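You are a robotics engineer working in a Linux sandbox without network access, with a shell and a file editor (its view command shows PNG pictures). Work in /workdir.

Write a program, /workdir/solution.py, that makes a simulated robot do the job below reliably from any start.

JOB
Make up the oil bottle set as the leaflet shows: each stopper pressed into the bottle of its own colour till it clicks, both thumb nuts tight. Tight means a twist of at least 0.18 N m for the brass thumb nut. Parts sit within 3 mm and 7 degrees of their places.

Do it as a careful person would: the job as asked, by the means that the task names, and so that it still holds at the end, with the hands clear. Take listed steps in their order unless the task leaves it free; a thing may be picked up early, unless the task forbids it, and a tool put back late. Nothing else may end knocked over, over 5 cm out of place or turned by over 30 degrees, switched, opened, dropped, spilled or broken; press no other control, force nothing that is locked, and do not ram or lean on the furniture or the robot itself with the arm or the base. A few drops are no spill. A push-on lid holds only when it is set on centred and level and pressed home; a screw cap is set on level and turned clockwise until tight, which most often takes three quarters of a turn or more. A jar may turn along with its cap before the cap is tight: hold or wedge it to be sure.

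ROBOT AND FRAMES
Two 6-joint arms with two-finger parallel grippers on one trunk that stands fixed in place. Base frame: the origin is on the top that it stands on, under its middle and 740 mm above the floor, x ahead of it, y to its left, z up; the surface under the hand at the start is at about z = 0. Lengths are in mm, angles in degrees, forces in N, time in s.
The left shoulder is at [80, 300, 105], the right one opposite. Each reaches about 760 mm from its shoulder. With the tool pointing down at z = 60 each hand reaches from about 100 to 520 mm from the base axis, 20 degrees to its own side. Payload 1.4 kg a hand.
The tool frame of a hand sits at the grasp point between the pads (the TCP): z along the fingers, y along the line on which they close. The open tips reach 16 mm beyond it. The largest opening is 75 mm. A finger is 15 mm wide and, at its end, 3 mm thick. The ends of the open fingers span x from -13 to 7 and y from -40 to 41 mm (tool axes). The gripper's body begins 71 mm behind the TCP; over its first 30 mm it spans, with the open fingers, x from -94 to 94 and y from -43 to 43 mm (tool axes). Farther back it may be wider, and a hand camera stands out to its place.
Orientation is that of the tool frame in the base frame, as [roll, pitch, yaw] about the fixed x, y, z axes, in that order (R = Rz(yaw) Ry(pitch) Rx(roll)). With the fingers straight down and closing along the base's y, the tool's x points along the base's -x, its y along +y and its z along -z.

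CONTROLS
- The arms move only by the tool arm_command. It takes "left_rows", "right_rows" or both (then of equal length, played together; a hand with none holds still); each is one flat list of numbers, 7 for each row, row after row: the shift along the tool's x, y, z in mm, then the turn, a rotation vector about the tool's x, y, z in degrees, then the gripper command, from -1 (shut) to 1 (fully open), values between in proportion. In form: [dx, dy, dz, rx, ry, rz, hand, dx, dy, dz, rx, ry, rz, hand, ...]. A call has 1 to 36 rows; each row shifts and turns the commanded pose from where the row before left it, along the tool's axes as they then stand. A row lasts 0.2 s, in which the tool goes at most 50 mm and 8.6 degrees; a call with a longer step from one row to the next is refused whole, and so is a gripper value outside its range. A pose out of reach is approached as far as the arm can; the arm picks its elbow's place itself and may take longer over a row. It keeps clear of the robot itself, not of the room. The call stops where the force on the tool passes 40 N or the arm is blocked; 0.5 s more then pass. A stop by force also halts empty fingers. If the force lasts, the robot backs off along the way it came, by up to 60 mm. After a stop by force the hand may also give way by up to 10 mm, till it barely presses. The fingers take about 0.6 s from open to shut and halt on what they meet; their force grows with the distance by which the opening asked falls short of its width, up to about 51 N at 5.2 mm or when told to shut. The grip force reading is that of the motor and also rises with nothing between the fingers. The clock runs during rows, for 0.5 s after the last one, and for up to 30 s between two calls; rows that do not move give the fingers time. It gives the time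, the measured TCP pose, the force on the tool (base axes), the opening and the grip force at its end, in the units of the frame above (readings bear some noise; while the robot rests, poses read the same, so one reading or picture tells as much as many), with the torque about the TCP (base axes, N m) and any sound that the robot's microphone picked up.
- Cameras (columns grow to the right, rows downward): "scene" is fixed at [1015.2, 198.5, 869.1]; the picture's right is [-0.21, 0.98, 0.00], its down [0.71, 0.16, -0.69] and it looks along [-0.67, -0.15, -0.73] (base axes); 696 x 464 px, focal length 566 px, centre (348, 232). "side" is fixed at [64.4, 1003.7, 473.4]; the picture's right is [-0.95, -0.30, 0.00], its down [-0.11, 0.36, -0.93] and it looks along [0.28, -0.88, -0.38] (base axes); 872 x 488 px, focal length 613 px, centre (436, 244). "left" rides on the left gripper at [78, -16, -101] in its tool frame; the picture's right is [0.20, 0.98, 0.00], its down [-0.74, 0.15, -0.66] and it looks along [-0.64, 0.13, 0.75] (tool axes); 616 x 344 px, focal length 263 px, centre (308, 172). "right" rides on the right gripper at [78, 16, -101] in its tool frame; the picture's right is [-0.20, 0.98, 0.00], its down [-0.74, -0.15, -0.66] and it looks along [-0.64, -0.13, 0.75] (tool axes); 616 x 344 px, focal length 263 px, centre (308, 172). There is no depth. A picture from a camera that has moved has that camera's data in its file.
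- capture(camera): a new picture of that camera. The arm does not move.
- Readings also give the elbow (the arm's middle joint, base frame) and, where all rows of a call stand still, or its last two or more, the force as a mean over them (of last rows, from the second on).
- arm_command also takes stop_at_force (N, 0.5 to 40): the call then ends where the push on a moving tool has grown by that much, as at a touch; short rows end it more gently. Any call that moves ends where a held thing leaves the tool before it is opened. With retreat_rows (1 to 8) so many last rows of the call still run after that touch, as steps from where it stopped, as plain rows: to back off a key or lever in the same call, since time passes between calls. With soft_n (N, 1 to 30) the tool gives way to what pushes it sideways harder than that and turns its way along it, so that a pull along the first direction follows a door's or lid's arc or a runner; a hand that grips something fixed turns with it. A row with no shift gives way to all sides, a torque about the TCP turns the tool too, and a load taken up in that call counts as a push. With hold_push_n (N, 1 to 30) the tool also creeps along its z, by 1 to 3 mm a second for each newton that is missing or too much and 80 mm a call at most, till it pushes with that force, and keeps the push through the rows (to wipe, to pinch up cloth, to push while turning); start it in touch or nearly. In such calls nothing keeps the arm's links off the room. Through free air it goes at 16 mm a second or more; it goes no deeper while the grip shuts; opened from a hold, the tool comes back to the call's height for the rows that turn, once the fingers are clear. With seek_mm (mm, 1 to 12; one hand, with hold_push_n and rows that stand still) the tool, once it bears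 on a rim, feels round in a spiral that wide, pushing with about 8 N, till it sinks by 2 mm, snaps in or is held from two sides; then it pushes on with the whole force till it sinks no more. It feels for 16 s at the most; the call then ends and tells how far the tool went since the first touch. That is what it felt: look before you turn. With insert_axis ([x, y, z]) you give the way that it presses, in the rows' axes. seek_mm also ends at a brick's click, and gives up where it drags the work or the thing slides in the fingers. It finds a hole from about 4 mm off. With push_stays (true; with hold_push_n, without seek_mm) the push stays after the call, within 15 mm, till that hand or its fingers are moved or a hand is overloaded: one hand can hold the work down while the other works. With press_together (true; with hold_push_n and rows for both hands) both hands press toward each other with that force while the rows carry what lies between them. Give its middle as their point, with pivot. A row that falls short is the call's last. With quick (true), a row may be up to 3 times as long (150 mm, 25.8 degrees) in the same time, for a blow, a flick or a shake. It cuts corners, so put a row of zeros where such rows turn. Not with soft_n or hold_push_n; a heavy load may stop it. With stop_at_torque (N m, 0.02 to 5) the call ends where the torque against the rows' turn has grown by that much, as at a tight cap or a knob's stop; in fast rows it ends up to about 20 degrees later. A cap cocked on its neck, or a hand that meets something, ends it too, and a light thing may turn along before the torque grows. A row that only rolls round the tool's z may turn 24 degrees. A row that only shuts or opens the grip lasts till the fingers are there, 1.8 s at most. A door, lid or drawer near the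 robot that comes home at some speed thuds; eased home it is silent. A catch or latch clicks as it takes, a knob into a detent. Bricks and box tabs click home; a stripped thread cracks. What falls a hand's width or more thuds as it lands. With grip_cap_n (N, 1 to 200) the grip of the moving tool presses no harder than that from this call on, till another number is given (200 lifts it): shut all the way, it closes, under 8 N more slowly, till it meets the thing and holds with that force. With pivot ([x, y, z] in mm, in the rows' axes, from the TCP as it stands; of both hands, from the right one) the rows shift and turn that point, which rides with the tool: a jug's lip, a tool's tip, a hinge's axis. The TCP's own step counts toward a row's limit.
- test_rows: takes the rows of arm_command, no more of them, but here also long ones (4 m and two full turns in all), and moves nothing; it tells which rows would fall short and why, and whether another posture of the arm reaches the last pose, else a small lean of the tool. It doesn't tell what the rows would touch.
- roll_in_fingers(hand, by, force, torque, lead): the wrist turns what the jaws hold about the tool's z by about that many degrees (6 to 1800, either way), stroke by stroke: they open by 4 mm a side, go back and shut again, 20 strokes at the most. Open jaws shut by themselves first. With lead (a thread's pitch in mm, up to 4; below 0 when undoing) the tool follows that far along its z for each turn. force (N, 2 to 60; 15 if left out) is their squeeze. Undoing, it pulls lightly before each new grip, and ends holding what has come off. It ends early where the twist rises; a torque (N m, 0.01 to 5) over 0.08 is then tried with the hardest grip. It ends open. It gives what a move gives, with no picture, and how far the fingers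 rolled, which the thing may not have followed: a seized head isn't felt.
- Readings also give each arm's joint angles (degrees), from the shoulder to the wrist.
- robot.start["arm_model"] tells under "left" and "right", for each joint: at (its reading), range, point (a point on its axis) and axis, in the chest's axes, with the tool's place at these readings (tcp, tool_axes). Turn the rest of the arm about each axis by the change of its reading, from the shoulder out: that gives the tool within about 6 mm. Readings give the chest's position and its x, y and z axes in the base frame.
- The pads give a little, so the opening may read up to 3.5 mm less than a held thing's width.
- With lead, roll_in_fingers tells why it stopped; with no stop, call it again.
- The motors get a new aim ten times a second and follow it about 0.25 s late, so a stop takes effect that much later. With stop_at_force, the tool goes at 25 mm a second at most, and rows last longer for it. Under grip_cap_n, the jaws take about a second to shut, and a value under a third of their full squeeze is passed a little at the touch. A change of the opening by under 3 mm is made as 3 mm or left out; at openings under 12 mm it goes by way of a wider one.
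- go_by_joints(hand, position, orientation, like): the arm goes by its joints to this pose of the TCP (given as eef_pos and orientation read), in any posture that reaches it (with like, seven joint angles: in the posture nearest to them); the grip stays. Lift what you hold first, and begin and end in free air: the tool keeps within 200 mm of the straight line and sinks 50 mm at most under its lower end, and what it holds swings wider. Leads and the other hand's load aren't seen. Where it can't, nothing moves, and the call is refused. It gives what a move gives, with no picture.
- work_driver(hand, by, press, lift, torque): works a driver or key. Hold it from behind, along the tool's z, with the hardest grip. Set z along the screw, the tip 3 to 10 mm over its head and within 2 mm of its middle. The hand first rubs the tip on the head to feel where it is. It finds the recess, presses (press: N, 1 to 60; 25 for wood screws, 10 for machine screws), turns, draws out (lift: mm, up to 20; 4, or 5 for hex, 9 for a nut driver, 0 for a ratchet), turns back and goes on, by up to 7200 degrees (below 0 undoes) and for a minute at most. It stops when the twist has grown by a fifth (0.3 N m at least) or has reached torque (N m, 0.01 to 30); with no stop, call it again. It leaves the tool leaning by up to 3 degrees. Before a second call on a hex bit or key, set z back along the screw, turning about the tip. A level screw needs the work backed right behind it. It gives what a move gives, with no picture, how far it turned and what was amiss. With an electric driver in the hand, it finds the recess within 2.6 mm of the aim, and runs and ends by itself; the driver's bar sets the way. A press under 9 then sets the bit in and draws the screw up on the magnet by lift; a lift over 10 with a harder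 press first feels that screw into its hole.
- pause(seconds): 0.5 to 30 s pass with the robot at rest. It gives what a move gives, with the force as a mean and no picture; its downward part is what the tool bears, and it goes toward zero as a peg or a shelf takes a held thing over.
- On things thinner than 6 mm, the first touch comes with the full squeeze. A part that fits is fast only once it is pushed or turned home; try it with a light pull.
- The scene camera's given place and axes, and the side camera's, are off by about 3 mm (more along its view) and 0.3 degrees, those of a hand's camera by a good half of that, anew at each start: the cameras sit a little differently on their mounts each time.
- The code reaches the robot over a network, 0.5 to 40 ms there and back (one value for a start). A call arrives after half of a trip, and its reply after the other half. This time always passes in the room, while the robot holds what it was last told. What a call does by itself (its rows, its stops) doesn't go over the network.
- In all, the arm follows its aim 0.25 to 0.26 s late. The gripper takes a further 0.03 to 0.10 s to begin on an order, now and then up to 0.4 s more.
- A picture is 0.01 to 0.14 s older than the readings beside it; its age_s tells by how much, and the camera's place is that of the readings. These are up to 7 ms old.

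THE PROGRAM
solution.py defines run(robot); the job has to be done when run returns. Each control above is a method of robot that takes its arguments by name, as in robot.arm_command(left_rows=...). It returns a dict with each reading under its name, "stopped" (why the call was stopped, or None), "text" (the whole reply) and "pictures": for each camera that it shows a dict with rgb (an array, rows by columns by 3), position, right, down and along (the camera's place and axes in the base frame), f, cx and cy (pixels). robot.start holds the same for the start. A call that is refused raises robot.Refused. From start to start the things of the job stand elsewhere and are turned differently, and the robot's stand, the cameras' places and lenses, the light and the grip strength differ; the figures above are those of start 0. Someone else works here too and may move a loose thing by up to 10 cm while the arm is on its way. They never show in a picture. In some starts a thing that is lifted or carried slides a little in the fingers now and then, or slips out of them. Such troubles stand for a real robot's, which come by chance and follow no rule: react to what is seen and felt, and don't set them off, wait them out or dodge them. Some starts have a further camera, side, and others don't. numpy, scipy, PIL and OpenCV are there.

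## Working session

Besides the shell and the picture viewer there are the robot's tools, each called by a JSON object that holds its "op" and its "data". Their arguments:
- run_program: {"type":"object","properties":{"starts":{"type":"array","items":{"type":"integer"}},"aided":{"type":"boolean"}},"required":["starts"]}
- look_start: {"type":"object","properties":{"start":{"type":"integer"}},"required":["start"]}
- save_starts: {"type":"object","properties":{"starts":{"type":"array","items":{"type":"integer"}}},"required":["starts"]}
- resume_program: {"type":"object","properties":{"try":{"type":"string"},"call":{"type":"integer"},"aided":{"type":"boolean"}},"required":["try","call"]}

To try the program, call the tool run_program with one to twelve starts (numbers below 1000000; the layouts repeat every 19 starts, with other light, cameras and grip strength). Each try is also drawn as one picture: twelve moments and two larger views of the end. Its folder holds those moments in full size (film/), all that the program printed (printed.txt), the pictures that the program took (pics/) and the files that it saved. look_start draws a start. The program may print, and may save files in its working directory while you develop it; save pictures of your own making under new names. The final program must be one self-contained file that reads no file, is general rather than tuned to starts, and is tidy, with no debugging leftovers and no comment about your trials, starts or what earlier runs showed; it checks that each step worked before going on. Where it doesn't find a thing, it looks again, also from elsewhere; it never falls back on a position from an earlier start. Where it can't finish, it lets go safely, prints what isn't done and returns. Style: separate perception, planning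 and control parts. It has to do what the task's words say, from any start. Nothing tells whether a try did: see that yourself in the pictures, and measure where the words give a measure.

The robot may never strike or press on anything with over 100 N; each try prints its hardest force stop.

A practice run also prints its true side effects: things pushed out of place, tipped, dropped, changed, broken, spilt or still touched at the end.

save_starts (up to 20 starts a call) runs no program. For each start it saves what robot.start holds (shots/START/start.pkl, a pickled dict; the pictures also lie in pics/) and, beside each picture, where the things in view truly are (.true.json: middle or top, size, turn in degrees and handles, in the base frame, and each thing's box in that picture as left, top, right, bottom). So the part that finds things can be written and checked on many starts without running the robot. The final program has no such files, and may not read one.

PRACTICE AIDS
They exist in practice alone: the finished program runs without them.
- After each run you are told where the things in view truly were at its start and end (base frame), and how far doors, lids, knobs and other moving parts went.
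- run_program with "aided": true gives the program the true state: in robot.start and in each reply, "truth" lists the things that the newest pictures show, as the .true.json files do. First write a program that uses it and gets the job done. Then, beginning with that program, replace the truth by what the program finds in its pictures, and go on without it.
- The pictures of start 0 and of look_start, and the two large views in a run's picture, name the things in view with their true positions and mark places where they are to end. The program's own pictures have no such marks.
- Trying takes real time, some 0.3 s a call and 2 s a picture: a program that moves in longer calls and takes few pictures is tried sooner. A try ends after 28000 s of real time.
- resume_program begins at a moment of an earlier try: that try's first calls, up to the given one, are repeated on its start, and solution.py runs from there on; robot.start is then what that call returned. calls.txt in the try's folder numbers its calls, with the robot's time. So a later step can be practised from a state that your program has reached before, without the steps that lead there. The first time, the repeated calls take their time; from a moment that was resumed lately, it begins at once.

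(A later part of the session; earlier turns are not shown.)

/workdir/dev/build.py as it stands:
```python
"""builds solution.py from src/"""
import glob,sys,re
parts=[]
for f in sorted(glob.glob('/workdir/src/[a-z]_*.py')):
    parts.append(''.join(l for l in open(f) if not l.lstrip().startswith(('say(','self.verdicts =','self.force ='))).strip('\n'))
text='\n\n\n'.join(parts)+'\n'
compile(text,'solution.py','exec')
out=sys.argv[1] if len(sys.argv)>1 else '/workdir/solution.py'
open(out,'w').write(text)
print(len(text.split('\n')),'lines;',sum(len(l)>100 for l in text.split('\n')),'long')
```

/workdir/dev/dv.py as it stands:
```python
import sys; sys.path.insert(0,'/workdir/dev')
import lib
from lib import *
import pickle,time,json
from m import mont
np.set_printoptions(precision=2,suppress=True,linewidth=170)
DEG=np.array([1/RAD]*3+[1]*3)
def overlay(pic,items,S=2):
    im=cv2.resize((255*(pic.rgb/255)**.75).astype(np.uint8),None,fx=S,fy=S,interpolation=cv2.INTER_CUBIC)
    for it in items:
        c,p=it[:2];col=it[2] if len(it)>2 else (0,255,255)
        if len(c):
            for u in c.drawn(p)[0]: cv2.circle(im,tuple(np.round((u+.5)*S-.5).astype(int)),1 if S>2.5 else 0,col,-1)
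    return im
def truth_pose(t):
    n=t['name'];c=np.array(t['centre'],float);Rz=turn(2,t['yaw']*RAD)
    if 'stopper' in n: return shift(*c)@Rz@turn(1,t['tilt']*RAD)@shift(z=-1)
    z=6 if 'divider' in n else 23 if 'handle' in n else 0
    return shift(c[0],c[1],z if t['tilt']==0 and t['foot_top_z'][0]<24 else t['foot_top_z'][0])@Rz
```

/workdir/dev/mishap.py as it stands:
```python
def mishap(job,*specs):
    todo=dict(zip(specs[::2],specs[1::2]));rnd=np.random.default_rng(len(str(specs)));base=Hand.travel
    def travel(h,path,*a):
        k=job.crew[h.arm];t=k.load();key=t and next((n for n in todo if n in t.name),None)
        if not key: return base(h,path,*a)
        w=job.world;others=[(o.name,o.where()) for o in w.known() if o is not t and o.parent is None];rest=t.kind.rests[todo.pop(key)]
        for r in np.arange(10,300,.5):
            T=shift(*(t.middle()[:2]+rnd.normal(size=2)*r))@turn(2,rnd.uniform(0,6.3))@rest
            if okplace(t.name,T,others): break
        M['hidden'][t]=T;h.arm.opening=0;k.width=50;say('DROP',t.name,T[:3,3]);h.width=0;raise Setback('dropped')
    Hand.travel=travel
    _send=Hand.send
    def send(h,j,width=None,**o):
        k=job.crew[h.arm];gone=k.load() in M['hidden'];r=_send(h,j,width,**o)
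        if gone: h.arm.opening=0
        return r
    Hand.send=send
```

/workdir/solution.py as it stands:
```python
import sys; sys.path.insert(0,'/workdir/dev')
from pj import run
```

```bash
cd /workdir; cat src/k_flow.py
```

```text
# ======================================================================
# Control: the job as a whole
# ======================================================================
class Job:
    """Fills the seats in the leaflet's order and mends what goes wrong on the way."""

    def __init__(self, robot):
        self.world = World(robot)
        self.crew = {}
        self.crew.update({arm: Worker(robot, self.world, arm, self.crew)
                          for arm in self.world.arms.values()})
        self.seats, self.label_votes = seats_of(self.world), 0.0

    def unfold(self):
        """Lifts both hands clear of the table, whatever stands on it."""
        for arm, worker in self.crew.items():
            joints = worker.hand.joints() - (0, 25 * RAD, 0, 0, 0, 0)
            worker.hand.travel([joints, parking(arm.side)])

    def inspect(self, name):
        picture = self.world.inspect(name, self.seats)
        if self.world["caddy"].found and abs(self.label_votes) < 1.9:
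            self.label_votes += self.world.label_votes(picture)

    def look_round(self):
        """Inspects the table through the fixed cameras and those of the empty hands."""
        for name in self.world.cameras:
            if name not in SIDES:
                self.inspect(name)
        for arm, worker in self.crew.items():
            with contextlib.suppress(NoWay):
                if not self.carrier():
                    worker.go(lookout(arm.side), 75)
                    self.inspect(arm.name)

    def look_at(self, points, distance):
        """Inspects some points from well above, through the nearer hand's camera."""
        place = points.mean(0)
        workers = self.carrier()[:1] if self.carrier() else self.crew.values()
        for worker in sorted(workers, key=lambda worker: -worker.arm.side * place[1]):
            with contextlib.suppress(NoWay):
                if worker.view(points, facing(worker.arm.side, place), distance, lowest=200):
                    return self.inspect(worker.arm.name)

    def verify(self):
        """Has a closer look at the things that were seen only from afar."""
        for thing in self.world.known() * 2:
            if thing.found and not thing.sure and thing.checks < 2 and thing.name != "leaflet":
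                say("verify", thing.name, thing.middle())
                thing.checks += 1
                self.look_at(thing.points(), 300)

    def search(self, wanted, views):
        """Looks where the table is least known, until none of the wanted things is missing."""
        self.verify()
        for _ in range(views):
            if not wanted():
                break
            say("search", [thing.name for thing in self.world.things if not thing.found])
            points = self.world.unseen_place()
            self.look_at(points, 330)
            self.world.coverage += 0.1 * (cdist(GROUND, points).min(1) < 50)
            self.verify()

    def survey(self):
        """Finds all things, and tells the caddy's front from its back."""
        world, caddy = self.world, self.world["caddy"]
        self.look_round()
        self.search(lambda: any(not thing.found for thing in world.things), 12)
        for side in (-1, 1) * 2:
            if caddy.found and abs(self.label_votes) < 1.9:
                wall = corners((-40, 75 * side, 20), (40, 90 * side, 30))
                self.look_at(carry(caddy.where(), wall), 280)
        if abs(self.label_votes) < 0.5:
            raise Setback("the caddy's label hasn't been seen")
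        if self.label_votes < 0:
            world.belief.recast(caddy, turn(2, np.pi))
        self.label_votes = np.inf

    def spares(self, name):
        """The known things of a name that haven't been seated."""
        seated = [seat.holder for seat in self.seats if seat.is_filled()]
        return [thing for thing in self.world.known() if thing.name == name and thing not in seated]

    def fetch(self, plan):
        """Plans a move, has a close look at its thing, plans anew and picks the thing up."""
        move, examined = plan(), []
        while np.isfinite(move.cost):
            worker, thing = self.crew[move.arm], move.thing
            if (worker, thing) in examined:
                say("==", thing.name, worker.arm.name, "%.1f" % move.cost, "to", move.seat.support and move.seat.support.name, move.seat.pose[:3, 3], "hold", step_between(np.eye(4), move.hold @ inverse(POINTING_DOWN)) * DEG)
                worker.take(move)
                return worker, thing, move.seat
            lift, seen = grasps_of(thing.name).lift, thing.where()
            worker.examine(thing, worker.over(seen @ move.hold, lift, lift + 20))
            examined.append((worker, thing))
            change = np.abs(step_between(seen, thing.where()))
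            if move.seat.support or (change > [0.1] * 3 + [8] * 3).any():
                move = plan()
        raise NoWay("no way found to take the next part to its place")

    def reconsider(self, name):
        """Has another look round the spare things of a name, for what only seems in the way."""
        world = self.world
        for thing in self.spares(name):
            self.look_at(thing.points(), 260)
        for thing in world.known():
            if thing.parent is None and not thing.sure and thing.name != "leaflet":
                world.refute(thing)
        self.search(lambda: any(thing.met and not thing.found for thing in world.things), 3)

    def deliver(self, worker, thing, seat):
        """Sets a held thing into a seat, or on the table if that can't be reached as it is held."""
        cost, spin = Planner(self.world).setting(worker.arm, thing, seat)
        if seat.support and np.isfinite(cost):
            worker.examine(seat.support, Insertion(worker, thing, seat, spin).above())
            cost, spin = Planner(self.world).setting(worker.arm, thing, seat)
        if not np.isfinite(cost):
            return self.put_aside(worker, thing, seat if seat.support else None)
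        Insertion(worker, thing, seat, spin).carry_out()
        lift = grasps_of(thing.name).lift
        try:
            seat.fast = seat.is_pressed() and worker.press()
        finally:
            worker.let_go(seat)
        worker.rise(lift, lift + 20)
        if seat.support is None:
            self.world.recheck(worker.arm.name, thing, 0)
        elif worker.sight(*thing.carriers(), thing, nudges=(0, 3))[-1] is False:
            say("released unseen", thing.name)
            self.confirm(worker, thing)

    def confirm(self, worker, thing):
        """Looks from other sides for a thing that didn't show in its seat."""
        for _ in range(3):
            with contextlib.suppress(Setback):
                return worker.examine(thing, worker.hand.joints())
            if not thing.found:
                raise Setback("the %s isn't in its place" % thing.name)

    def put_aside(self, worker, thing, seat=None):
        """Sets a held thing on the table: a part where it suits, the caddy where it stood."""
        planner, stood = Planner(self.world), Seat(thing.name, None, worker.origin[1])
        if thing.name == "caddy" and np.isfinite(planner.setting(worker.arm, thing, stood)[0]):
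            thing.fumbles.append((worker.arm, stood.pose @ inverse(thing.pose)))
            return self.deliver(worker, thing, stood)
        spot = planner.resting_place(worker.arm, thing, seat)
        if spot is None:
            raise Setback("no place found to put down the %s" % thing.name)
        self.deliver(worker, thing, spot)

    def carrier(self):
        """The worker that holds a thing, and that thing; or None."""
        laden = [(worker, worker.load()) for worker in self.crew.values() if worker.load()]
        return laden[0] if laden else None

    def place_caddy(self):
        """Moves the caddy to where both arms can work on it, if need be."""
        caddy, left = self.world["caddy"], [seat for seat in self.seats if not seat.is_filled()]
        if self.carrier():
            self.put_aside(*self.carrier())
        stand = Planner(self.world).better_stand(left)
        if stand is None:
            return
        say("stand", stand.pose[:3, 3], yaw_of(stand.pose) / RAD)
        for thing in Planner(self.world).in_the_way(stand.pose, 16):
            self.deliver(*self.fetch(lambda: Planner(self.world).clearing(thing, stand)))
        self.deliver(*self.fetch(lambda: Planner(self.world).direct(caddy, stand)))

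    def fill(self, seat):
        """Brings a thing into a seat, by way of the table if need be."""
        for _ in range(5):
            for distance in (200, 260):
                if seat.is_in_doubt() and seat.support in self.world.known():
                    self.look_at(carry(seat.place(), seat.holder.kind.bounds), distance)
            self.search(lambda: not self.world["caddy"].found
                        or not (seat.is_filled() or self.spares(seat.name)), 10)
            if seat.is_filled():
                return
            if not self.world["caddy"].found or not self.spares(seat.name):
                raise Setback("the caddy or the %s can't be found" % seat.name)
            if self.carrier():
                worker, thing, goal = *self.carrier(), seat
                worker.check_hold(thing)
            else:
                worker, thing, goal = self.fetch(
                    lambda: Planner(self.world).next_move(self.spares(seat.name), seat))
            if thing.name != seat.name:
                self.put_aside(worker, thing)
            elif worker.clumsy and is_loose(thing) and goal is seat:
                self.put_aside(worker, thing, seat)
            else:
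                self.deliver(worker, thing, goal)
        if not seat.is_filled():
            raise Setback("the %s isn't in its place yet" % seat.name)

    def fasten(self, seat):
        """Screws a seated nut tight, or presses a seated stopper home."""
        thing, planner = seat.holder, Planner(self.world)
        move, span = planner.swing(thing) if seat.name == "nut" else (planner.regrip(thing), 0)
        if not np.isfinite(move.cost):
            raise Setback("no way found to get at the %s" % thing.name)
        say("== fasten", thing.name, move.arm.name, "%.1f" % move.cost, span / RAD)
        worker = self.crew[move.arm]
        worker.examine(thing, worker.over(thing.where() @ move.hold, 24, 44))
        if span:
            seat.fast = Screwing(worker, seat, move, span).carry_out()
        else:
            worker.reach(move)
            worker.hand.grip(0)
            seat.fast = worker.holds() and worker.press()
        worker.withdraw()
        if not seat.fast:
            thing.fumbles.append((move.arm, thing.where() @ move.hold))
            raise Setback("the %s isn't fast" % thing.name)

    def complete(self, seat):
        try:
            self.fill(seat)
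        except NoWay:
            self.clear_away()
            self.reconsider(seat.name)
            raise
        if not seat.is_done():
            self.fasten(seat)

    def review(self):
        """Parks the hands and looks over the finished set once more."""
        caddy = self.world["caddy"]
        self.look_at(caddy.points(), 300)
        self.clear_away()
        self.look_round()
        if not caddy.found:
            raise Setback("the caddy isn't where it was")

    def clear_away(self):
        """Lifts the hands off their work and parks those that are empty."""
        for worker in self.crew.values():
            worker.withdraw()
        for name in self.world.cameras:
            if name not in SIDES and self.world["caddy"].found:
                self.world.look([name], self.world["caddy"], nudges=(0, 3, 12, 45))
        for worker in self.crew.values():
            if not worker.load():
                worker.park()

    def attempt(self, step, *arguments):
        """Does a step, again after a setback; tells whether it worked."""
        for tries in range(7):
            try:
                if tries:
                    self.clear_away()
                    self.look_round()
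                step(*arguments)
                return True
            except (Setback, self.world.robot.Refused, np.linalg.LinAlgError) as setback:
                print("Setback:", setback)
                say("SETBACK", setback)
        return False

    def open_seats(self):
        return [seat for seat in self.seats if not seat.is_done()]

    def perform(self):
        self.unfold()
        if not self.attempt(self.survey):
            return
        self.attempt(self.place_caddy)
        for _ in range(2 * len(self.seats)):
            if not self.open_seats() or not self.attempt(self.complete, self.open_seats()[0]):
                break
        self.attempt(self.review)

    def leave(self):
        """Puts down what a hand still holds, and parks the hands."""
        if self.carrier():
            self.put_aside(*self.carrier())
        self.clear_away()


def run(robot):
    job = Job(robot)
    job.perform()
    job.attempt(job.leave)
    for seat in job.open_seats():
        lack = "fast" if seat.is_filled() else "in place"
        print("Not done: the %s isn't %s." % (seat.name, lack))
    if not job.open_seats():
        print("The set is made up.")
```

```bash
cd /workdir; timeout 550 python dev/mock.py "[(3,1,'nut',2),(7,1,'stopper',2)]" 2>&1 | tail -40; python dev/build.py /tmp/built.py; awk 'length>100' /tmp/built.py | head; wc -l /tmp/built.py
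```

```text
(3, 1, 'nut', 2) ok 105s 32min moves 22 worst 27 {'dropped': 1}
(7, 1, 'stopper', 2) ok 181s 34min moves 24 worst 28 {'dropped': 1, 'winding': 4}
3280 lines; 0 long
3279 /tmp/built.py
```

{"op": "run_program", "data": {"starts": [1005,1010,1013,1018]}}

```text
start 1005: the program ran to its end; ended at 2351 s after 1204 calls; force stops 0; side effects: none; picture: runs/048_start1005/film.png
truly, at the start (base frame, mm): oak caddy middle [260.0, -371.0, 105.0], turned -28.0 degrees; pale divider middle [154.0, 54.0, 34.0], turned -73.0 degrees; dark divider middle [200.0, 68.0, 34.0], turned -73.0 degrees; oak handle middle [476.0, 104.0, 29.0], turned -93.0 degrees; green oil bottle middle [307.0, -103.0, 64.0], turned -89.0 degrees; cork drip collar middle [292.0, -204.0, 6.0], turned -175.0 degrees; black oil bottle middle [587.0, -255.0, 64.0], turned -178.0 degrees; cork drip collar middle [501.0, -175.0, 6.0], turned 61.0 degrees; white oil bottle middle [423.0, -356.0, 64.0], turned -172.0 degrees; cork drip collar middle [300.0, -546.0, 6.0], turned 93.0 degrees; blue oil bottle middle [442.0, -553.0, 64.0], turned 129.0 degrees; cork drip collar middle [553.0, -405.0, 6.0], turned -90.0 degrees; brass thumb nut middle [363.0, 223.0, 8.0], turned 19.0 degrees; brass thumb nut middle [558.0, 115.0, 8.0], turned 143.0 degrees; green stopper middle [417.0, -160.0, 14.0], turned -38.0 degrees; black stopper middle [296.0, 157.0, 14.0], turned 29.0 degrees
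truly, at the end (base frame, mm): oak caddy middle [212.0, -105.0, 105.0], turned 9.0 degrees; pale divider middle [212.0, -105.0, 38.0], turned -171.0 degrees; dark divider middle [211.0, -105.0, 38.0], turned -81.0 degrees; oak handle middle [212.0, -104.0, 191.0], turned -170.0 degrees; green oil bottle middle [178.0, -79.0, 74.0], turned 11.0 degrees; cork drip collar middle [248.0, -127.0, 106.0], turned -167.0 degrees; black oil bottle middle [237.0, -71.0, 74.0], turned -167.0 degrees; cork drip collar middle [179.0, -78.0, 106.0], turned -152.0 degrees; white oil bottle middle [189.0, -138.0, 74.0], turned 10.0 degrees; cork drip collar middle [237.0, -72.0, 106.0], turned -2.0 degrees; blue oil bottle middle [247.0, -129.0, 74.0], turned -173.0 degrees; cork drip collar middle [189.0, -139.0, 106.0], turned -53.0 degrees; brass thumb nut middle [131.0, -118.0, 205.0], turned 159.0 degrees; brass thumb nut middle [292.0, -91.0, 205.0], turned 28.0 degrees; green stopper middle [178.0, -79.0, 140.0], turned -41.0 degrees; black stopper middle [237.0, -71.0, 140.0], turned 37.0 degrees
The set is made up.

start 1010: the program ran to its end; ended at 2511 s after 1254 calls; force stops 0; side effects: none; picture: runs/048_start1010/film.png
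truly, at the start (base frame, mm): oak caddy middle [216.0, -40.0, 105.0], turned -86.0 degrees; pale divider middle [286.0, 256.0, 34.0], turned -80.0 degrees; dark divider middle [334.0, 265.0, 34.0], turned -80.0 degrees; oak handle middle [498.0, 301.0, 29.0], turned -86.0 degrees; green oil bottle middle [332.0, 36.0, 64.0], turned 91.0 degrees; cork drip collar middle [581.0, -230.0, 6.0], turned -161.0 degrees; black oil bottle middle [414.0, -205.0, 64.0], turned 58.0 degrees; cork drip collar middle [361.0, 125.0, 6.0], turned 14.0 degrees; white oil bottle middle [480.0, 126.0, 64.0], turned 159.0 degrees; cork drip collar middle [340.0, -315.0, 6.0], turned 164.0 degrees; blue oil bottle middle [439.0, -344.0, 64.0], turned -67.0 degrees; cork drip collar middle [336.0, -431.0, 6.0], turned -165.0 degrees; brass thumb nut middle [403.0, -7.0, 8.0], turned 43.0 degrees; brass thumb nut middle [173.0, 350.0, 8.0], turned 164.0 degrees; green stopper middle [593.0, 32.0, 12.0], turned 14.0 degrees; black stopper middle [105.0, 161.0, 14.0], turned -19.0 degrees
truly, at the end (base frame, mm): oak caddy middle [216.0, -40.0, 105.0], turned -87.0 degrees; pale divider middle [216.0, -40.0, 38.0], turned -88.0 degrees; dark divider middle [217.0, -40.0, 38.0], turned 3.0 degrees; oak handle middle [217.0, -40.0, 191.0], turned -87.0 degrees; green oil bottle middle [246.0, -11.0, 74.0], turned 91.0 degrees; cork drip collar middle [186.0, -15.0, 106.0], turned -99.0 degrees; black oil bottle middle [247.0, -67.0, 74.0], turned 89.0 degrees; cork drip collar middle [246.0, -14.0, 106.0], turned -122.0 degrees; white oil bottle middle [186.0, -14.0, 74.0], turned 93.0 degrees; cork drip collar middle [189.0, -70.0, 106.0], turned 74.0 degrees; blue oil bottle middle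 [189.0, -69.0, 74.0], turned 2.0 degrees; cork drip collar middle [248.0, -66.0, 106.0], turned -88.0 degrees; brass thumb nut middle [220.0, -121.0, 205.0], turned -116.0 degrees; brass thumb nut middle [213.0, 42.0, 205.0], turned -89.0 degrees; green stopper middle [246.0, -11.0, 140.0], turned -173.0 degrees; black stopper middle [247.0, -67.0, 140.0], turned 172.0 degrees
Setback: the left arm was stopped in row 6 (left hand): the held thing left the tool; the commanded pose is now the measured one
The set is made up.

start 1013: the program ran to its end; ended at 1759 s after 870 calls; force stops 0; side effects: none; picture: runs/048_start1013/film.png
truly, at the start (base frame, mm): oak caddy middle [396.0, 256.0, 105.0], turned -89.0 degrees; pale divider middle [289.0, 471.0, 34.0], turned -92.0 degrees; dark divider middle [337.0, 470.0, 34.0], turned -92.0 degrees; oak handle middle [494.0, 514.0, 29.0], turned -74.0 degrees; green oil bottle middle [392.0, 5.0, 64.0], turned -141.0 degrees; cork drip collar middle [180.0, 230.0, 6.0], turned -83.0 degrees; black oil bottle middle [367.0, -123.0, 64.0], turned 115.0 degrees; cork drip collar middle [523.0, 98.0, 6.0], turned 54.0 degrees; white oil bottle middle [174.0, -81.0, 64.0], turned 91.0 degrees; cork drip collar middle [477.0, 20.0, 6.0], turned -26.0 degrees; blue oil bottle middle [280.0, -18.0, 64.0], turned -85.0 degrees; cork drip collar middle [508.0, -128.0, 6.0], turned 71.0 degrees; brass thumb nut middle [164.0, 476.0, 8.0], turned -62.0 degrees; brass thumb nut middle [516.0, 652.0, 8.0], turned 125.0 degrees; green stopper middle [225.0, 301.0, 13.0], turned -146.0 degrees; black stopper middle [546.0, 271.0, 14.0], turned -159.0 degrees
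truly, at the end (base frame, mm): oak caddy middle [210.0, 53.0, 105.0], turned 170.0 degrees; pale divider middle [211.0, 53.0, 38.0], turned 170.0 degrees; dark divider middle [210.0, 54.0, 38.0], turned 81.0 degrees; oak handle middle [494.0, 514.0, 29.0], turned -74.0 degrees; green oil bottle middle [236.0, 20.0, 74.0], turned 171.0 degrees; cork drip collar middle [179.0, 31.0, 106.0], turned -63.0 degrees; black oil bottle middle [179.0, 29.0, 74.0], turned 171.0 degrees; cork drip collar middle [185.0, 87.0, 107.0], turned -105.0 degrees; white oil bottle middle [245.0, 77.0, 74.0], turned -10.0 degrees; cork drip collar middle [245.0, 77.0, 107.0], turned -36.0 degrees; blue oil bottle middle [185.0, 88.0, 74.0], turned -99.0 degrees; cork drip collar middle [237.0, 21.0, 107.0], turned 77.0 degrees; brass thumb nut middle [164.0, 476.0, 8.0], turned -62.0 degrees; brass thumb nut middle [516.0, 652.0, 8.0], turned 125.0 degrees; green stopper middle [225.0, 301.0, 13.0], turned -146.0 degrees; black stopper middle [179.0, 29.0, 140.0], turned -125.0 degrees
Setback: the right arm was stopped in row 7 (right hand): the held thing left the tool; the commanded pose is now the measured one
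Setback: the left arm was stopped in row 7 (left hand): the held thing left the tool; the commanded pose is now the measured one
Setback: the right arm was stopped in row 9 (right hand): the arm was blocked; the commanded pose is now the measured one
Setback: the black stopper isn't fast
Setback: the black stopper isn't fast
Setback: the black stopper isn't fast
Setback: the black stopper isn't fast
Setback: the black stopper isn't fast
Setback: the black stopper isn't fast
Not done: the black stopper isn't fast.
Not done: the green stopper isn't in place.
Not done: the blue stopper isn't in place.
Not done: the white stopper isn't in place.
Not done: the handle isn't in place.
Not done: the nut isn't in place.
Not done: the nut isn't in place.

start 1018: the program ran to its end; ended at 2424 s after 1240 calls; force stops 0; side effects: none; picture: runs/048_start1018/film.png
truly, at the start (base frame, mm): oak caddy middle [239.0, 10.0, 105.0], turned 80.0 degrees; pale divider middle [279.0, 232.0, 34.0], turned -76.0 degrees; dark divider middle [325.0, 244.0, 34.0], turned -76.0 degrees; oak handle middle [491.0, 310.0, 29.0], turned -85.0 degrees; green oil bottle middle [237.0, -351.0, 64.0], turned -1.0 degrees; cork drip collar middle [320.0, -333.0, 6.0], turned 170.0 degrees; black oil bottle middle [376.0, -156.0, 64.0], turned 148.0 degrees; cork drip collar middle [575.0, -209.0, 6.0], turned 136.0 degrees; white oil bottle middle [394.0, -250.0, 64.0], turned -87.0 degrees; cork drip collar middle [505.0, -426.0, 6.0], turned 26.0 degrees; blue oil bottle middle [577.0, -126.0, 64.0], turned 54.0 degrees; cork drip collar middle [286.0, -227.0, 6.0], turned 158.0 degrees; brass thumb nut middle [401.0, 487.0, 8.0], turned 8.0 degrees; brass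 thumb nut middle [175.0, 269.0, 8.0], turned -36.0 degrees; green stopper middle [191.0, 154.0, 13.0], turned 103.0 degrees; black stopper middle [452.0, 133.0, 14.0], turned 147.0 degrees
truly, at the end (base frame, mm): oak caddy middle [230.0, 21.0, 105.0], turned 71.0 degrees; pale divider middle [231.0, 21.0, 38.0], turned -109.0 degrees; dark divider middle [231.0, 21.0, 38.0], turned -19.0 degrees; oak handle middle [230.0, 21.0, 191.0], turned -109.0 degrees; green oil bottle middle [194.0, 2.0, 74.0], turned 69.0 degrees; cork drip collar middle [211.0, 61.0, 106.0], turned 90.0 degrees; black oil bottle middle [213.0, 60.0, 74.0], turned 159.0 degrees; cork drip collar middle [248.0, -15.0, 106.0], turned -168.0 degrees; white oil bottle middle [248.0, -16.0, 74.0], turned -19.0 degrees; cork drip collar middle [269.0, 40.0, 106.0], turned 127.0 degrees; blue oil bottle middle [269.0, 40.0, 74.0], turned 161.0 degrees; cork drip collar middle [195.0, 4.0, 106.0], turned -72.0 degrees; brass thumb nut middle [203.0, -57.0, 205.0], turned 163.0 degrees; brass thumb nut middle [257.0, 98.0, 205.0], turned -82.0 degrees; green stopper middle [194.0, 2.0, 140.0], turned 161.0 degrees; black stopper middle [213.0, 60.0, 140.0], turned -174.0 degrees
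Setback: the nut isn't where it was
The set is made up.
```

```bash
cd /workdir; grep -n -v search runs/048_start1013/say.txt | sed -n '/black stopper/,$p' | cut -c1-220 | head -150
```

```text
148:1028 #588 p255 == black stopper left 22.3 to None [210.0 -120.0 13.3] hold [-81.7 0.0 160.4 -4.3 0.0 12.3]
149:1036 #596 p258   off [0.2 -0.3 2.4] sunk 0.0
150:1037 #597 p258 gripped black stopper opening 25.4
151:1049 #602 p260    miss [-0.1 -0.7 0.4 -44.2 -0.6 -3.7] F [0.1 2.1 -0.1]
152:1053 #604 p261    miss [0.3 0.0 -0.1 0.1 -1.2 -1.0] F [-0.2 1.5 0.9]
153:1053 #604 p261   down -0.1
154:1067 #612 p263 == black stopper right 6.9 to black bottle [0.0 0.0 128.0] hold [0.0 -66.0 0.0 -5.9 0.0 9.5]
155:1077 #623 p268   off [-1.1 0.8 -0.0] sunk 0.0
156:1078 #624 p268 gripped black stopper opening 25.4
157:1103 #636 p274    miss [-0.1 0.9 -0.2 0.5 -0.5 39.6] F [0.5 1.0 0.7]
158:1109 #640 p276    miss [-0.2 0.4 -0.0 0.0 0.3 19.0] F [0.9 -0.3 -1.1]
159:1114 #643 p278    miss [0.1 7.5 -0.2 -0.4 -0.5 7.5] F [0.9 -1.1 -1.4]
160:1114 #643 p278   gate 16 0 height 7.5
161:1120 #646 p280    miss [0.5 -1.6 -0.2 -0.3 -0.0 3.8] F [-0.4 -2.8 1.2]
162:1120 #646 p280   down 3.8
163:1126 #647 p280   pressed 11 [] [175.4 26.1 155.9] [-0.6 -1.2 -0.6]
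164:1133 #648 p280   pressed 15 [] [175.4 26.5 156.0] [0.0 -1.2 -0.7]
165:1140 #649 p280   pressed 19 [] [175.4 26.7 156.3] [-0.5 0.0 -0.1]
166:1144 #650 p280 right hand out of reach, approached as far as the arm can: row 8 (row 8: the arm would meet the robot's body; short by 6.0 mm and 1.0 degrees) heard: snap stopped in row 9 (right hand): the arm was blo
167:1149 #653 p280 SETBACK the right arm was stopped in row 9 (right hand): the arm was blocked; the commanded pose is now the measured one
168:1171 #668 p286 == fasten black stopper right 2.7 0.0
169:1187 #682 p292   off [0.5 0.5 0.8] sunk 0.0
170:1194 #684 p292   pressed 11 [] [181.2 27.8 156.3] [0.2 -1.0 -1.7]
171:1199 #685 p292   pressed 15 [] [181.5 27.8 156.3] [-0.8 -0.9 -1.1]
172:1204 #686 p292   pressed 19 [] [181.2 27.6 156.2] [-0.5 -1.6 -2.1]
173:1209 #687 p292   pressed 23 [] [181.0 28.1 156.2] [0.0 -0.7 0.0]
174:1214 #688 p292   pressed 27 [] [181.0 28.0 156.2] [-0.8 -0.2 -0.8]
175:1220 #689 p292   pressed 31 [] [180.7 28.0 156.3] [0.5 0.2 0.7]
176:1225 #692 p292 SETBACK the black stopper isn't fast
177:1242 #703 p298 == fasten black stopper left 2.7 0.0
178:1254 #713 p302   off [-0.3 1.0 -0.9] sunk 0.0
179:1261 #715 p302   pressed 11 [] [180.5 32.6 154.9] [-0.4 -0.1 -0.5]
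180:1266 #716 p302   pressed 15 [] [180.1 32.4 154.9] [-1.1 -0.2 -0.2]
181:1271 #717 p302   pressed 19 [] [180.7 32.7 154.9] [-0.2 0.4 -0.3]
182:1276 #718 p302   pressed 23 [] [180.0 32.5 154.9] [-0.1 0.1 0.7]
183:1281 #719 p302   pressed 27 [] [180.1 32.4 154.8] [-1.0 -0.5 -1.0]
184:1286 #720 p302   pressed 31 [] [180.0 32.4 154.9] [-0.6 0.0 0.2]
185:1291 #723 p302 SETBACK the black stopper isn't fast
186:1308 #734 p308 == fasten black stopper left 5.3 0.0
187:1324 #748 p316   off [0.2 0.3 0.5] sunk 0.0
188:1332 #750 p316   pressed 11 [] [182.5 34.9 150.4] [1.3 -0.3 2.0]
189:1337 #751 p316   pressed 15 [] [181.6 34.6 150.6] [-0.4 -0.1 0.2]
190:1342 #752 p316   pressed 19 [] [182.3 35.2 150.3] [0.0 -1.1 0.8]
191:1348 #753 p316   pressed 23 [] [182.6 35.7 150.5] [0.0 -1.0 0.3]
192:1354 #754 p316   pressed 27 [] [182.1 35.3 150.3] [-1.1 0.0 0.3]
193:1360 #755 p316   pressed 31 [] [181.9 34.4 150.5] [0.2 1.7 1.0]
194:1365 #758 p316 SETBACK the black stopper isn't fast
195:1383 #769 p322 == fasten black stopper right 5.7 0.0
196:1396 #780 p328   off [0.7 0.3 0.8] sunk 0.0
197:1403 #782 p328   pressed 11 [] [181.5 24.9 153.0] [-0.8 0.9 -0.1]
198:1408 #783 p328   pressed 15 [] [182.0 25.1 152.9] [0.0 0.8 -0.6]
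199:1415 #784 p328   pressed 19 [] [181.5 24.6 152.8] [-0.2 -0.1 0.2]
200:1421 #785 p328   pressed 23 [] [180.9 24.8 153.0] [0.1 -1.0 0.6]
201:1428 #786 p328   pressed 27 [] [181.3 24.5 152.8] [-0.8 -1.0 -2.2]
202:1435 #787 p328   pressed 31 [] [180.9 24.5 152.8] [1.0 0.1 0.5]
203:1440 #790 p328 SETBACK the black stopper isn't fast
204:1456 #801 p334 == fasten black stopper right 8.0 0.0
205:1467 #811 p338   off [0.5 1.0 -0.4] sunk 0.0
206:1474 #813 p338   pressed 11 [] [180.6 26.6 156.5] [0.4 1.6 0.9]
207:1479 #814 p338   pressed 15 [] [179.1 27.0 156.3] [0.6 1.9 0.1]
208:1484 #815 p338   pressed 19 [] [179.8 27.1 156.2] [-1.3 -1.0 0.6]
209:1489 #816 p338   pressed 23 [] [180.4 26.7 156.3] [-0.8 -3.2 -0.2]
210:1493 #817 p338   pressed 27 [] [179.5 27.1 156.3] [-0.2 -1.5 -0.6]
211:1498 #818 p338   pressed 31 [] [180.1 26.7 156.3] [-0.9 0.5 -0.2]
212:1503 #821 p338 SETBACK the black stopper isn't fast
213:1519 #832 p344 == fasten black stopper left 8.2 0.0
214:1530 #840 p347   off [0.2 0.2 0.9] sunk 0.0
215:1537 #842 p347   pressed 11 [] [182.5 30.3 151.7] [-1.2 1.0 -1.1]
216:1542 #843 p347   pressed 15 [] [182.8 30.7 151.7] [-0.2 0.2 0.1]
217:1547 #844 p347   pressed 19 [] [183.0 30.8 151.7] [0.1 0.1 0.0]
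218:1552 #845 p347   pressed 23 [] [182.8 30.4 151.7] [-0.4 0.5 0.1]
219:1558 #846 p347   pressed 27 [] [182.5 30.5 151.8] [-1.4 0.9 -0.2]
220:1563 #847 p347   pressed 31 [] [182.6 30.3 151.6] [-0.6 0.5 0.2]
221:1568 #850 p347 SETBACK the black stopper isn't fast
222:1594 #870 p356 END
```

```bash
cd /workdir; cat src/h_control.py; grep -n -i -E "blocked|snap|click|thud" runs/048_start1013/calls.txt | head -20; tail -5 runs/048_start1013/calls.txt | cut -c1-300
```

```text
# ======================================================================
# Control: driving the arms
# ======================================================================
STICKING = np.array([0.18, 0.3, 0.25, 0.3, 0.25, 0.22]) * RAD
FADING = (2.2, -2.0, 1.7, -1.45, 1.2, -1.0, 0.8, -0.55, 0.3, 0)
LIGHT_GRIP, HARDEST_GRIP = 12, 200


class Setback(Exception):
    """A step went wrong in a way that a new attempt may mend."""


class NoWay(Setback):
    """An arm has no free way to where it was to go."""


class Hand:
    """Drives one arm through joint angles, given as its readings should show them.

    The joints stick and trail their command, so fine moves shake them a little and lead them
    by the lag that was last seen."""

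    def __init__(self, robot, world, arm):
        self.robot, self.world, self.arm = robot, world, arm
        self.aim, self.width, self.lag = arm.reading.copy(), 75.0, np.zeros(6)
        self.weight, self.sounds = 0.0, []

    def joints(self):
        return joints_for(self.arm.side, self.arm.reading)

    def command(self):
        return joints_for(self.arm.side, self.aim)

    def send(self, joints, width=None, **options):
        """Plays commanded joint angles, one set a row; tells whether all rows were played."""
        if not np.isfinite(joints).all():
            raise Setback("that is out of the %s arm's reach" % self.arm.name)
        self.width = float(np.clip(self.width if width is None else width, 0, 75))
        rows, aims = [], [self.aim]
        for aim in tool_pose(self.arm.side, np.array(joints)):
            size = np.linalg.norm(step_between(aims[-1], aim).reshape(2, 3), axis=1)
            for left in range(int(max(size / (8.4 * RAD, 49))) + 1, 0, -1):
                step = step_between(aims[-1], aim) / left
                angles, way = (step[:3] / RAD).round(2), step[3:].round(1)
                rows.append([*way, *angles, self.width / 37.5 - 1])
                aims.append(nudged(aims[-1], np.r_[angles * RAD, way]))
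        for first in range(0, len(rows), 36):
            flat = np.ravel(rows[first:first + 36]).tolist()
            reply = self.robot.arm_command(**{self.arm.name + "_rows": flat}, **options)
            self.world.read(reply)
            self.aim = aims[min(first + 36, len(rows))]
            self.sounds += re.findall(r"\w+", str(reply.get("heard", "")))
            say(*[line for line in reply["text"].split("\n") if "heard" in line or "stopped" in line or "out of reach" in line])
            if reply["stopped"]:
                self.anchor(reply)
                raise Setback("the %s arm was %s" % (self.arm.name, reply["stopped"]))
            if "out of reach" in reply["text"]:
                self.anchor(reply)
                return False
        return True

    def anchor(self, reply):
        """Makes the command known again, after the robot has cut some rows short."""
        name, self.aim = self.arm.name, self.arm.reading.copy()
        with contextlib.suppress(self.robot.Refused):
            self.world.read(self.robot.go_by_joints(
                hand=name, position=list(reply[name + "_eef_pos"]),
                orientation=list(reply[name + "_orientation"]),
                like=list(reply[name + "_joint angles"])))

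    def led(self, joints, push=0.0):
        """The command that holds these angles against the load's weight and pushes down there."""
        force = np.multiply.outer(push - self.weight, UP)
        return joints + self.lag - giving_way(self.arm.side, joints, force)

    def travel(self, path, pace=1.0):
        """Goes briskly through waypoints, easing into each."""
        rows, start = [], self.command()
        for end in self.led(np.asarray(path)):
            poses = tool_pose(self.arm.side, np.linspace(start, end, 12))
            steps = np.linalg.norm(step_between(poses[:-1], poses[1:]).reshape(-1, 2, 3), axis=2)
            count = int(17 / pace * (steps / (8 * RAD, 44)).max()) + 2
            part = np.linspace(0, 1, count + 1)[1:, None]
            rows += list(start + (end - start) * part ** 2 * (3 - 2 * part))
            start = end
        self.send(rows + rows[-1:])
        if self.distance_to(path[-1]) > 25:
            raise Setback("the %s arm was held up on its way" % self.arm.name)

    def distance_to(self, joints):
        """How far the hand is from its pose at these joint angles, in mm, turning counted in."""
        step = step_between(self.arm.reading, tool_pose(self.arm.side, np.nan_to_num(joints)))
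        return np.linalg.norm(step[3:]) + 100 * np.linalg.norm(step[:3])

    def check_near(self, target):
        """Fine moves aren't planned round obstacles, so they have to be short."""
        if self.distance_to(target) > 75:
            raise Setback("the %s hand is too far from its work" % self.arm.name)

    def shaken(self, goal, strength):
        """Rows that shake the joints round a goal, less and less."""
        way = np.where(goal > self.command(), 1, -1)
        return [goal + way * STICKING * size for size in FADING if abs(size) <= 2.2 * strength]

    def settle(self, target, strength=1.0):
        """Goes the short way to joint angles in free air and shakes the joints into place."""
        self.check_near(target)
        goal = self.led(target)
        count = int(joint_distance(target, self.joints()) / (1.5 * RAD))
        rows = list(np.linspace(self.command(), goal, count + 1)[1:])
        if self.send(rows + self.shaken(goal, strength)):
            self.lag += 0.3 * np.clip(target - self.joints(), -0.4 * RAD, 0.4 * RAD)

    def twist(self, target, push):
        """Strains toward joint angles, and gives the clockwise twist that the hand then bears.
        Shaking takes most of the joints' friction out of that reading."""
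        self.check_near(target)
        goal = self.led(target, push)
        self.send([goal] + self.shaken(goal, 0.55) + [goal] * 2)
        return self.arm.torque[2]

    def glide(self, targets, shake=1.3, push=0.0):
        """Goes through joint angles, one set a row, keeping the joints from sticking."""
        self.check_near(targets[0])
        signs = (-1) ** (np.arange(len(targets))[:, None] + np.array([0, 0, 1, 0, 0, 1]))
        goals = self.led(targets, push)
        rows = list(goals + signs * STICKING * shake)
        tail = [goals[-1] + signs[-1] * STICKING * shake * size for size in (-0.7, 0.4, 0)]
        self.send(rows + tail)

    def grip(self, width, force=HARDEST_GRIP):
        """Sets the fingers; a light grip takes longer to shut."""
        rows = [self.command()] * (4 if width or force == HARDEST_GRIP else 6)
        return self.send(rows, width, grip_cap_n=force)
866 1758.9 s arm_command
867 1759.0 s capture
868 1759.0 s capture
869 1759.1 s capture
870 1759.2 s capture
```

```bash
cd /workdir; grep -h "pressed" runs/04[0-8]*/say.txt | grep -E "snap|click" | awk '{print $5}' | sort -n | uniq -c; echo; for f in runs/04[0-8]*/say.txt; do grep -A1 "heard" $f | grep -v pressed | grep heard | sed "s|^|$(dirname $f) |" | grep -v "heard: snap$" | cut -c1-250; done | head -30; echo; for f in runs/04[0-8]*/say.txt; do awk -v f=$f '/heard: snap/{l=$0; getline; if ($0 !~ /pressed/) print f, l, "||", $0}' $f | cut -c1-250; done; grep -h "out of reach" runs/04[0-8]*/say.txt | cut -c1-260
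```

```text
      9 11
     24 15
     25 19
     14 23

runs/047_start1013 2614 #1455 p580 heard: thud stopped in row 27 (right hand): the held thing left the tool; the commanded pose is now the measured one
runs/048_start1013 1144 #650 p280 right hand out of reach, approached as far as the arm can: row 8 (row 8: the arm would meet the robot's body; short by 6.0 mm and 1.0 degrees) heard: snap stopped in row 9 (right hand): the arm was blocked; the comma

runs/048_start1013/say.txt 1144 #650 p280 right hand out of reach, approached as far as the arm can: row 8 (row 8: the arm would meet the robot's body; short by 6.0 mm and 1.0 degrees) heard: snap stopped in row 9 (right hand): the arm was blocked; t
1144 #650 p280 right hand out of reach, approached as far as the arm can: row 8 (row 8: the arm would meet the robot's body; short by 6.0 mm and 1.0 degrees) heard: snap stopped in row 9 (right hand): the arm was blocked; the commanded pose is now the measured
```

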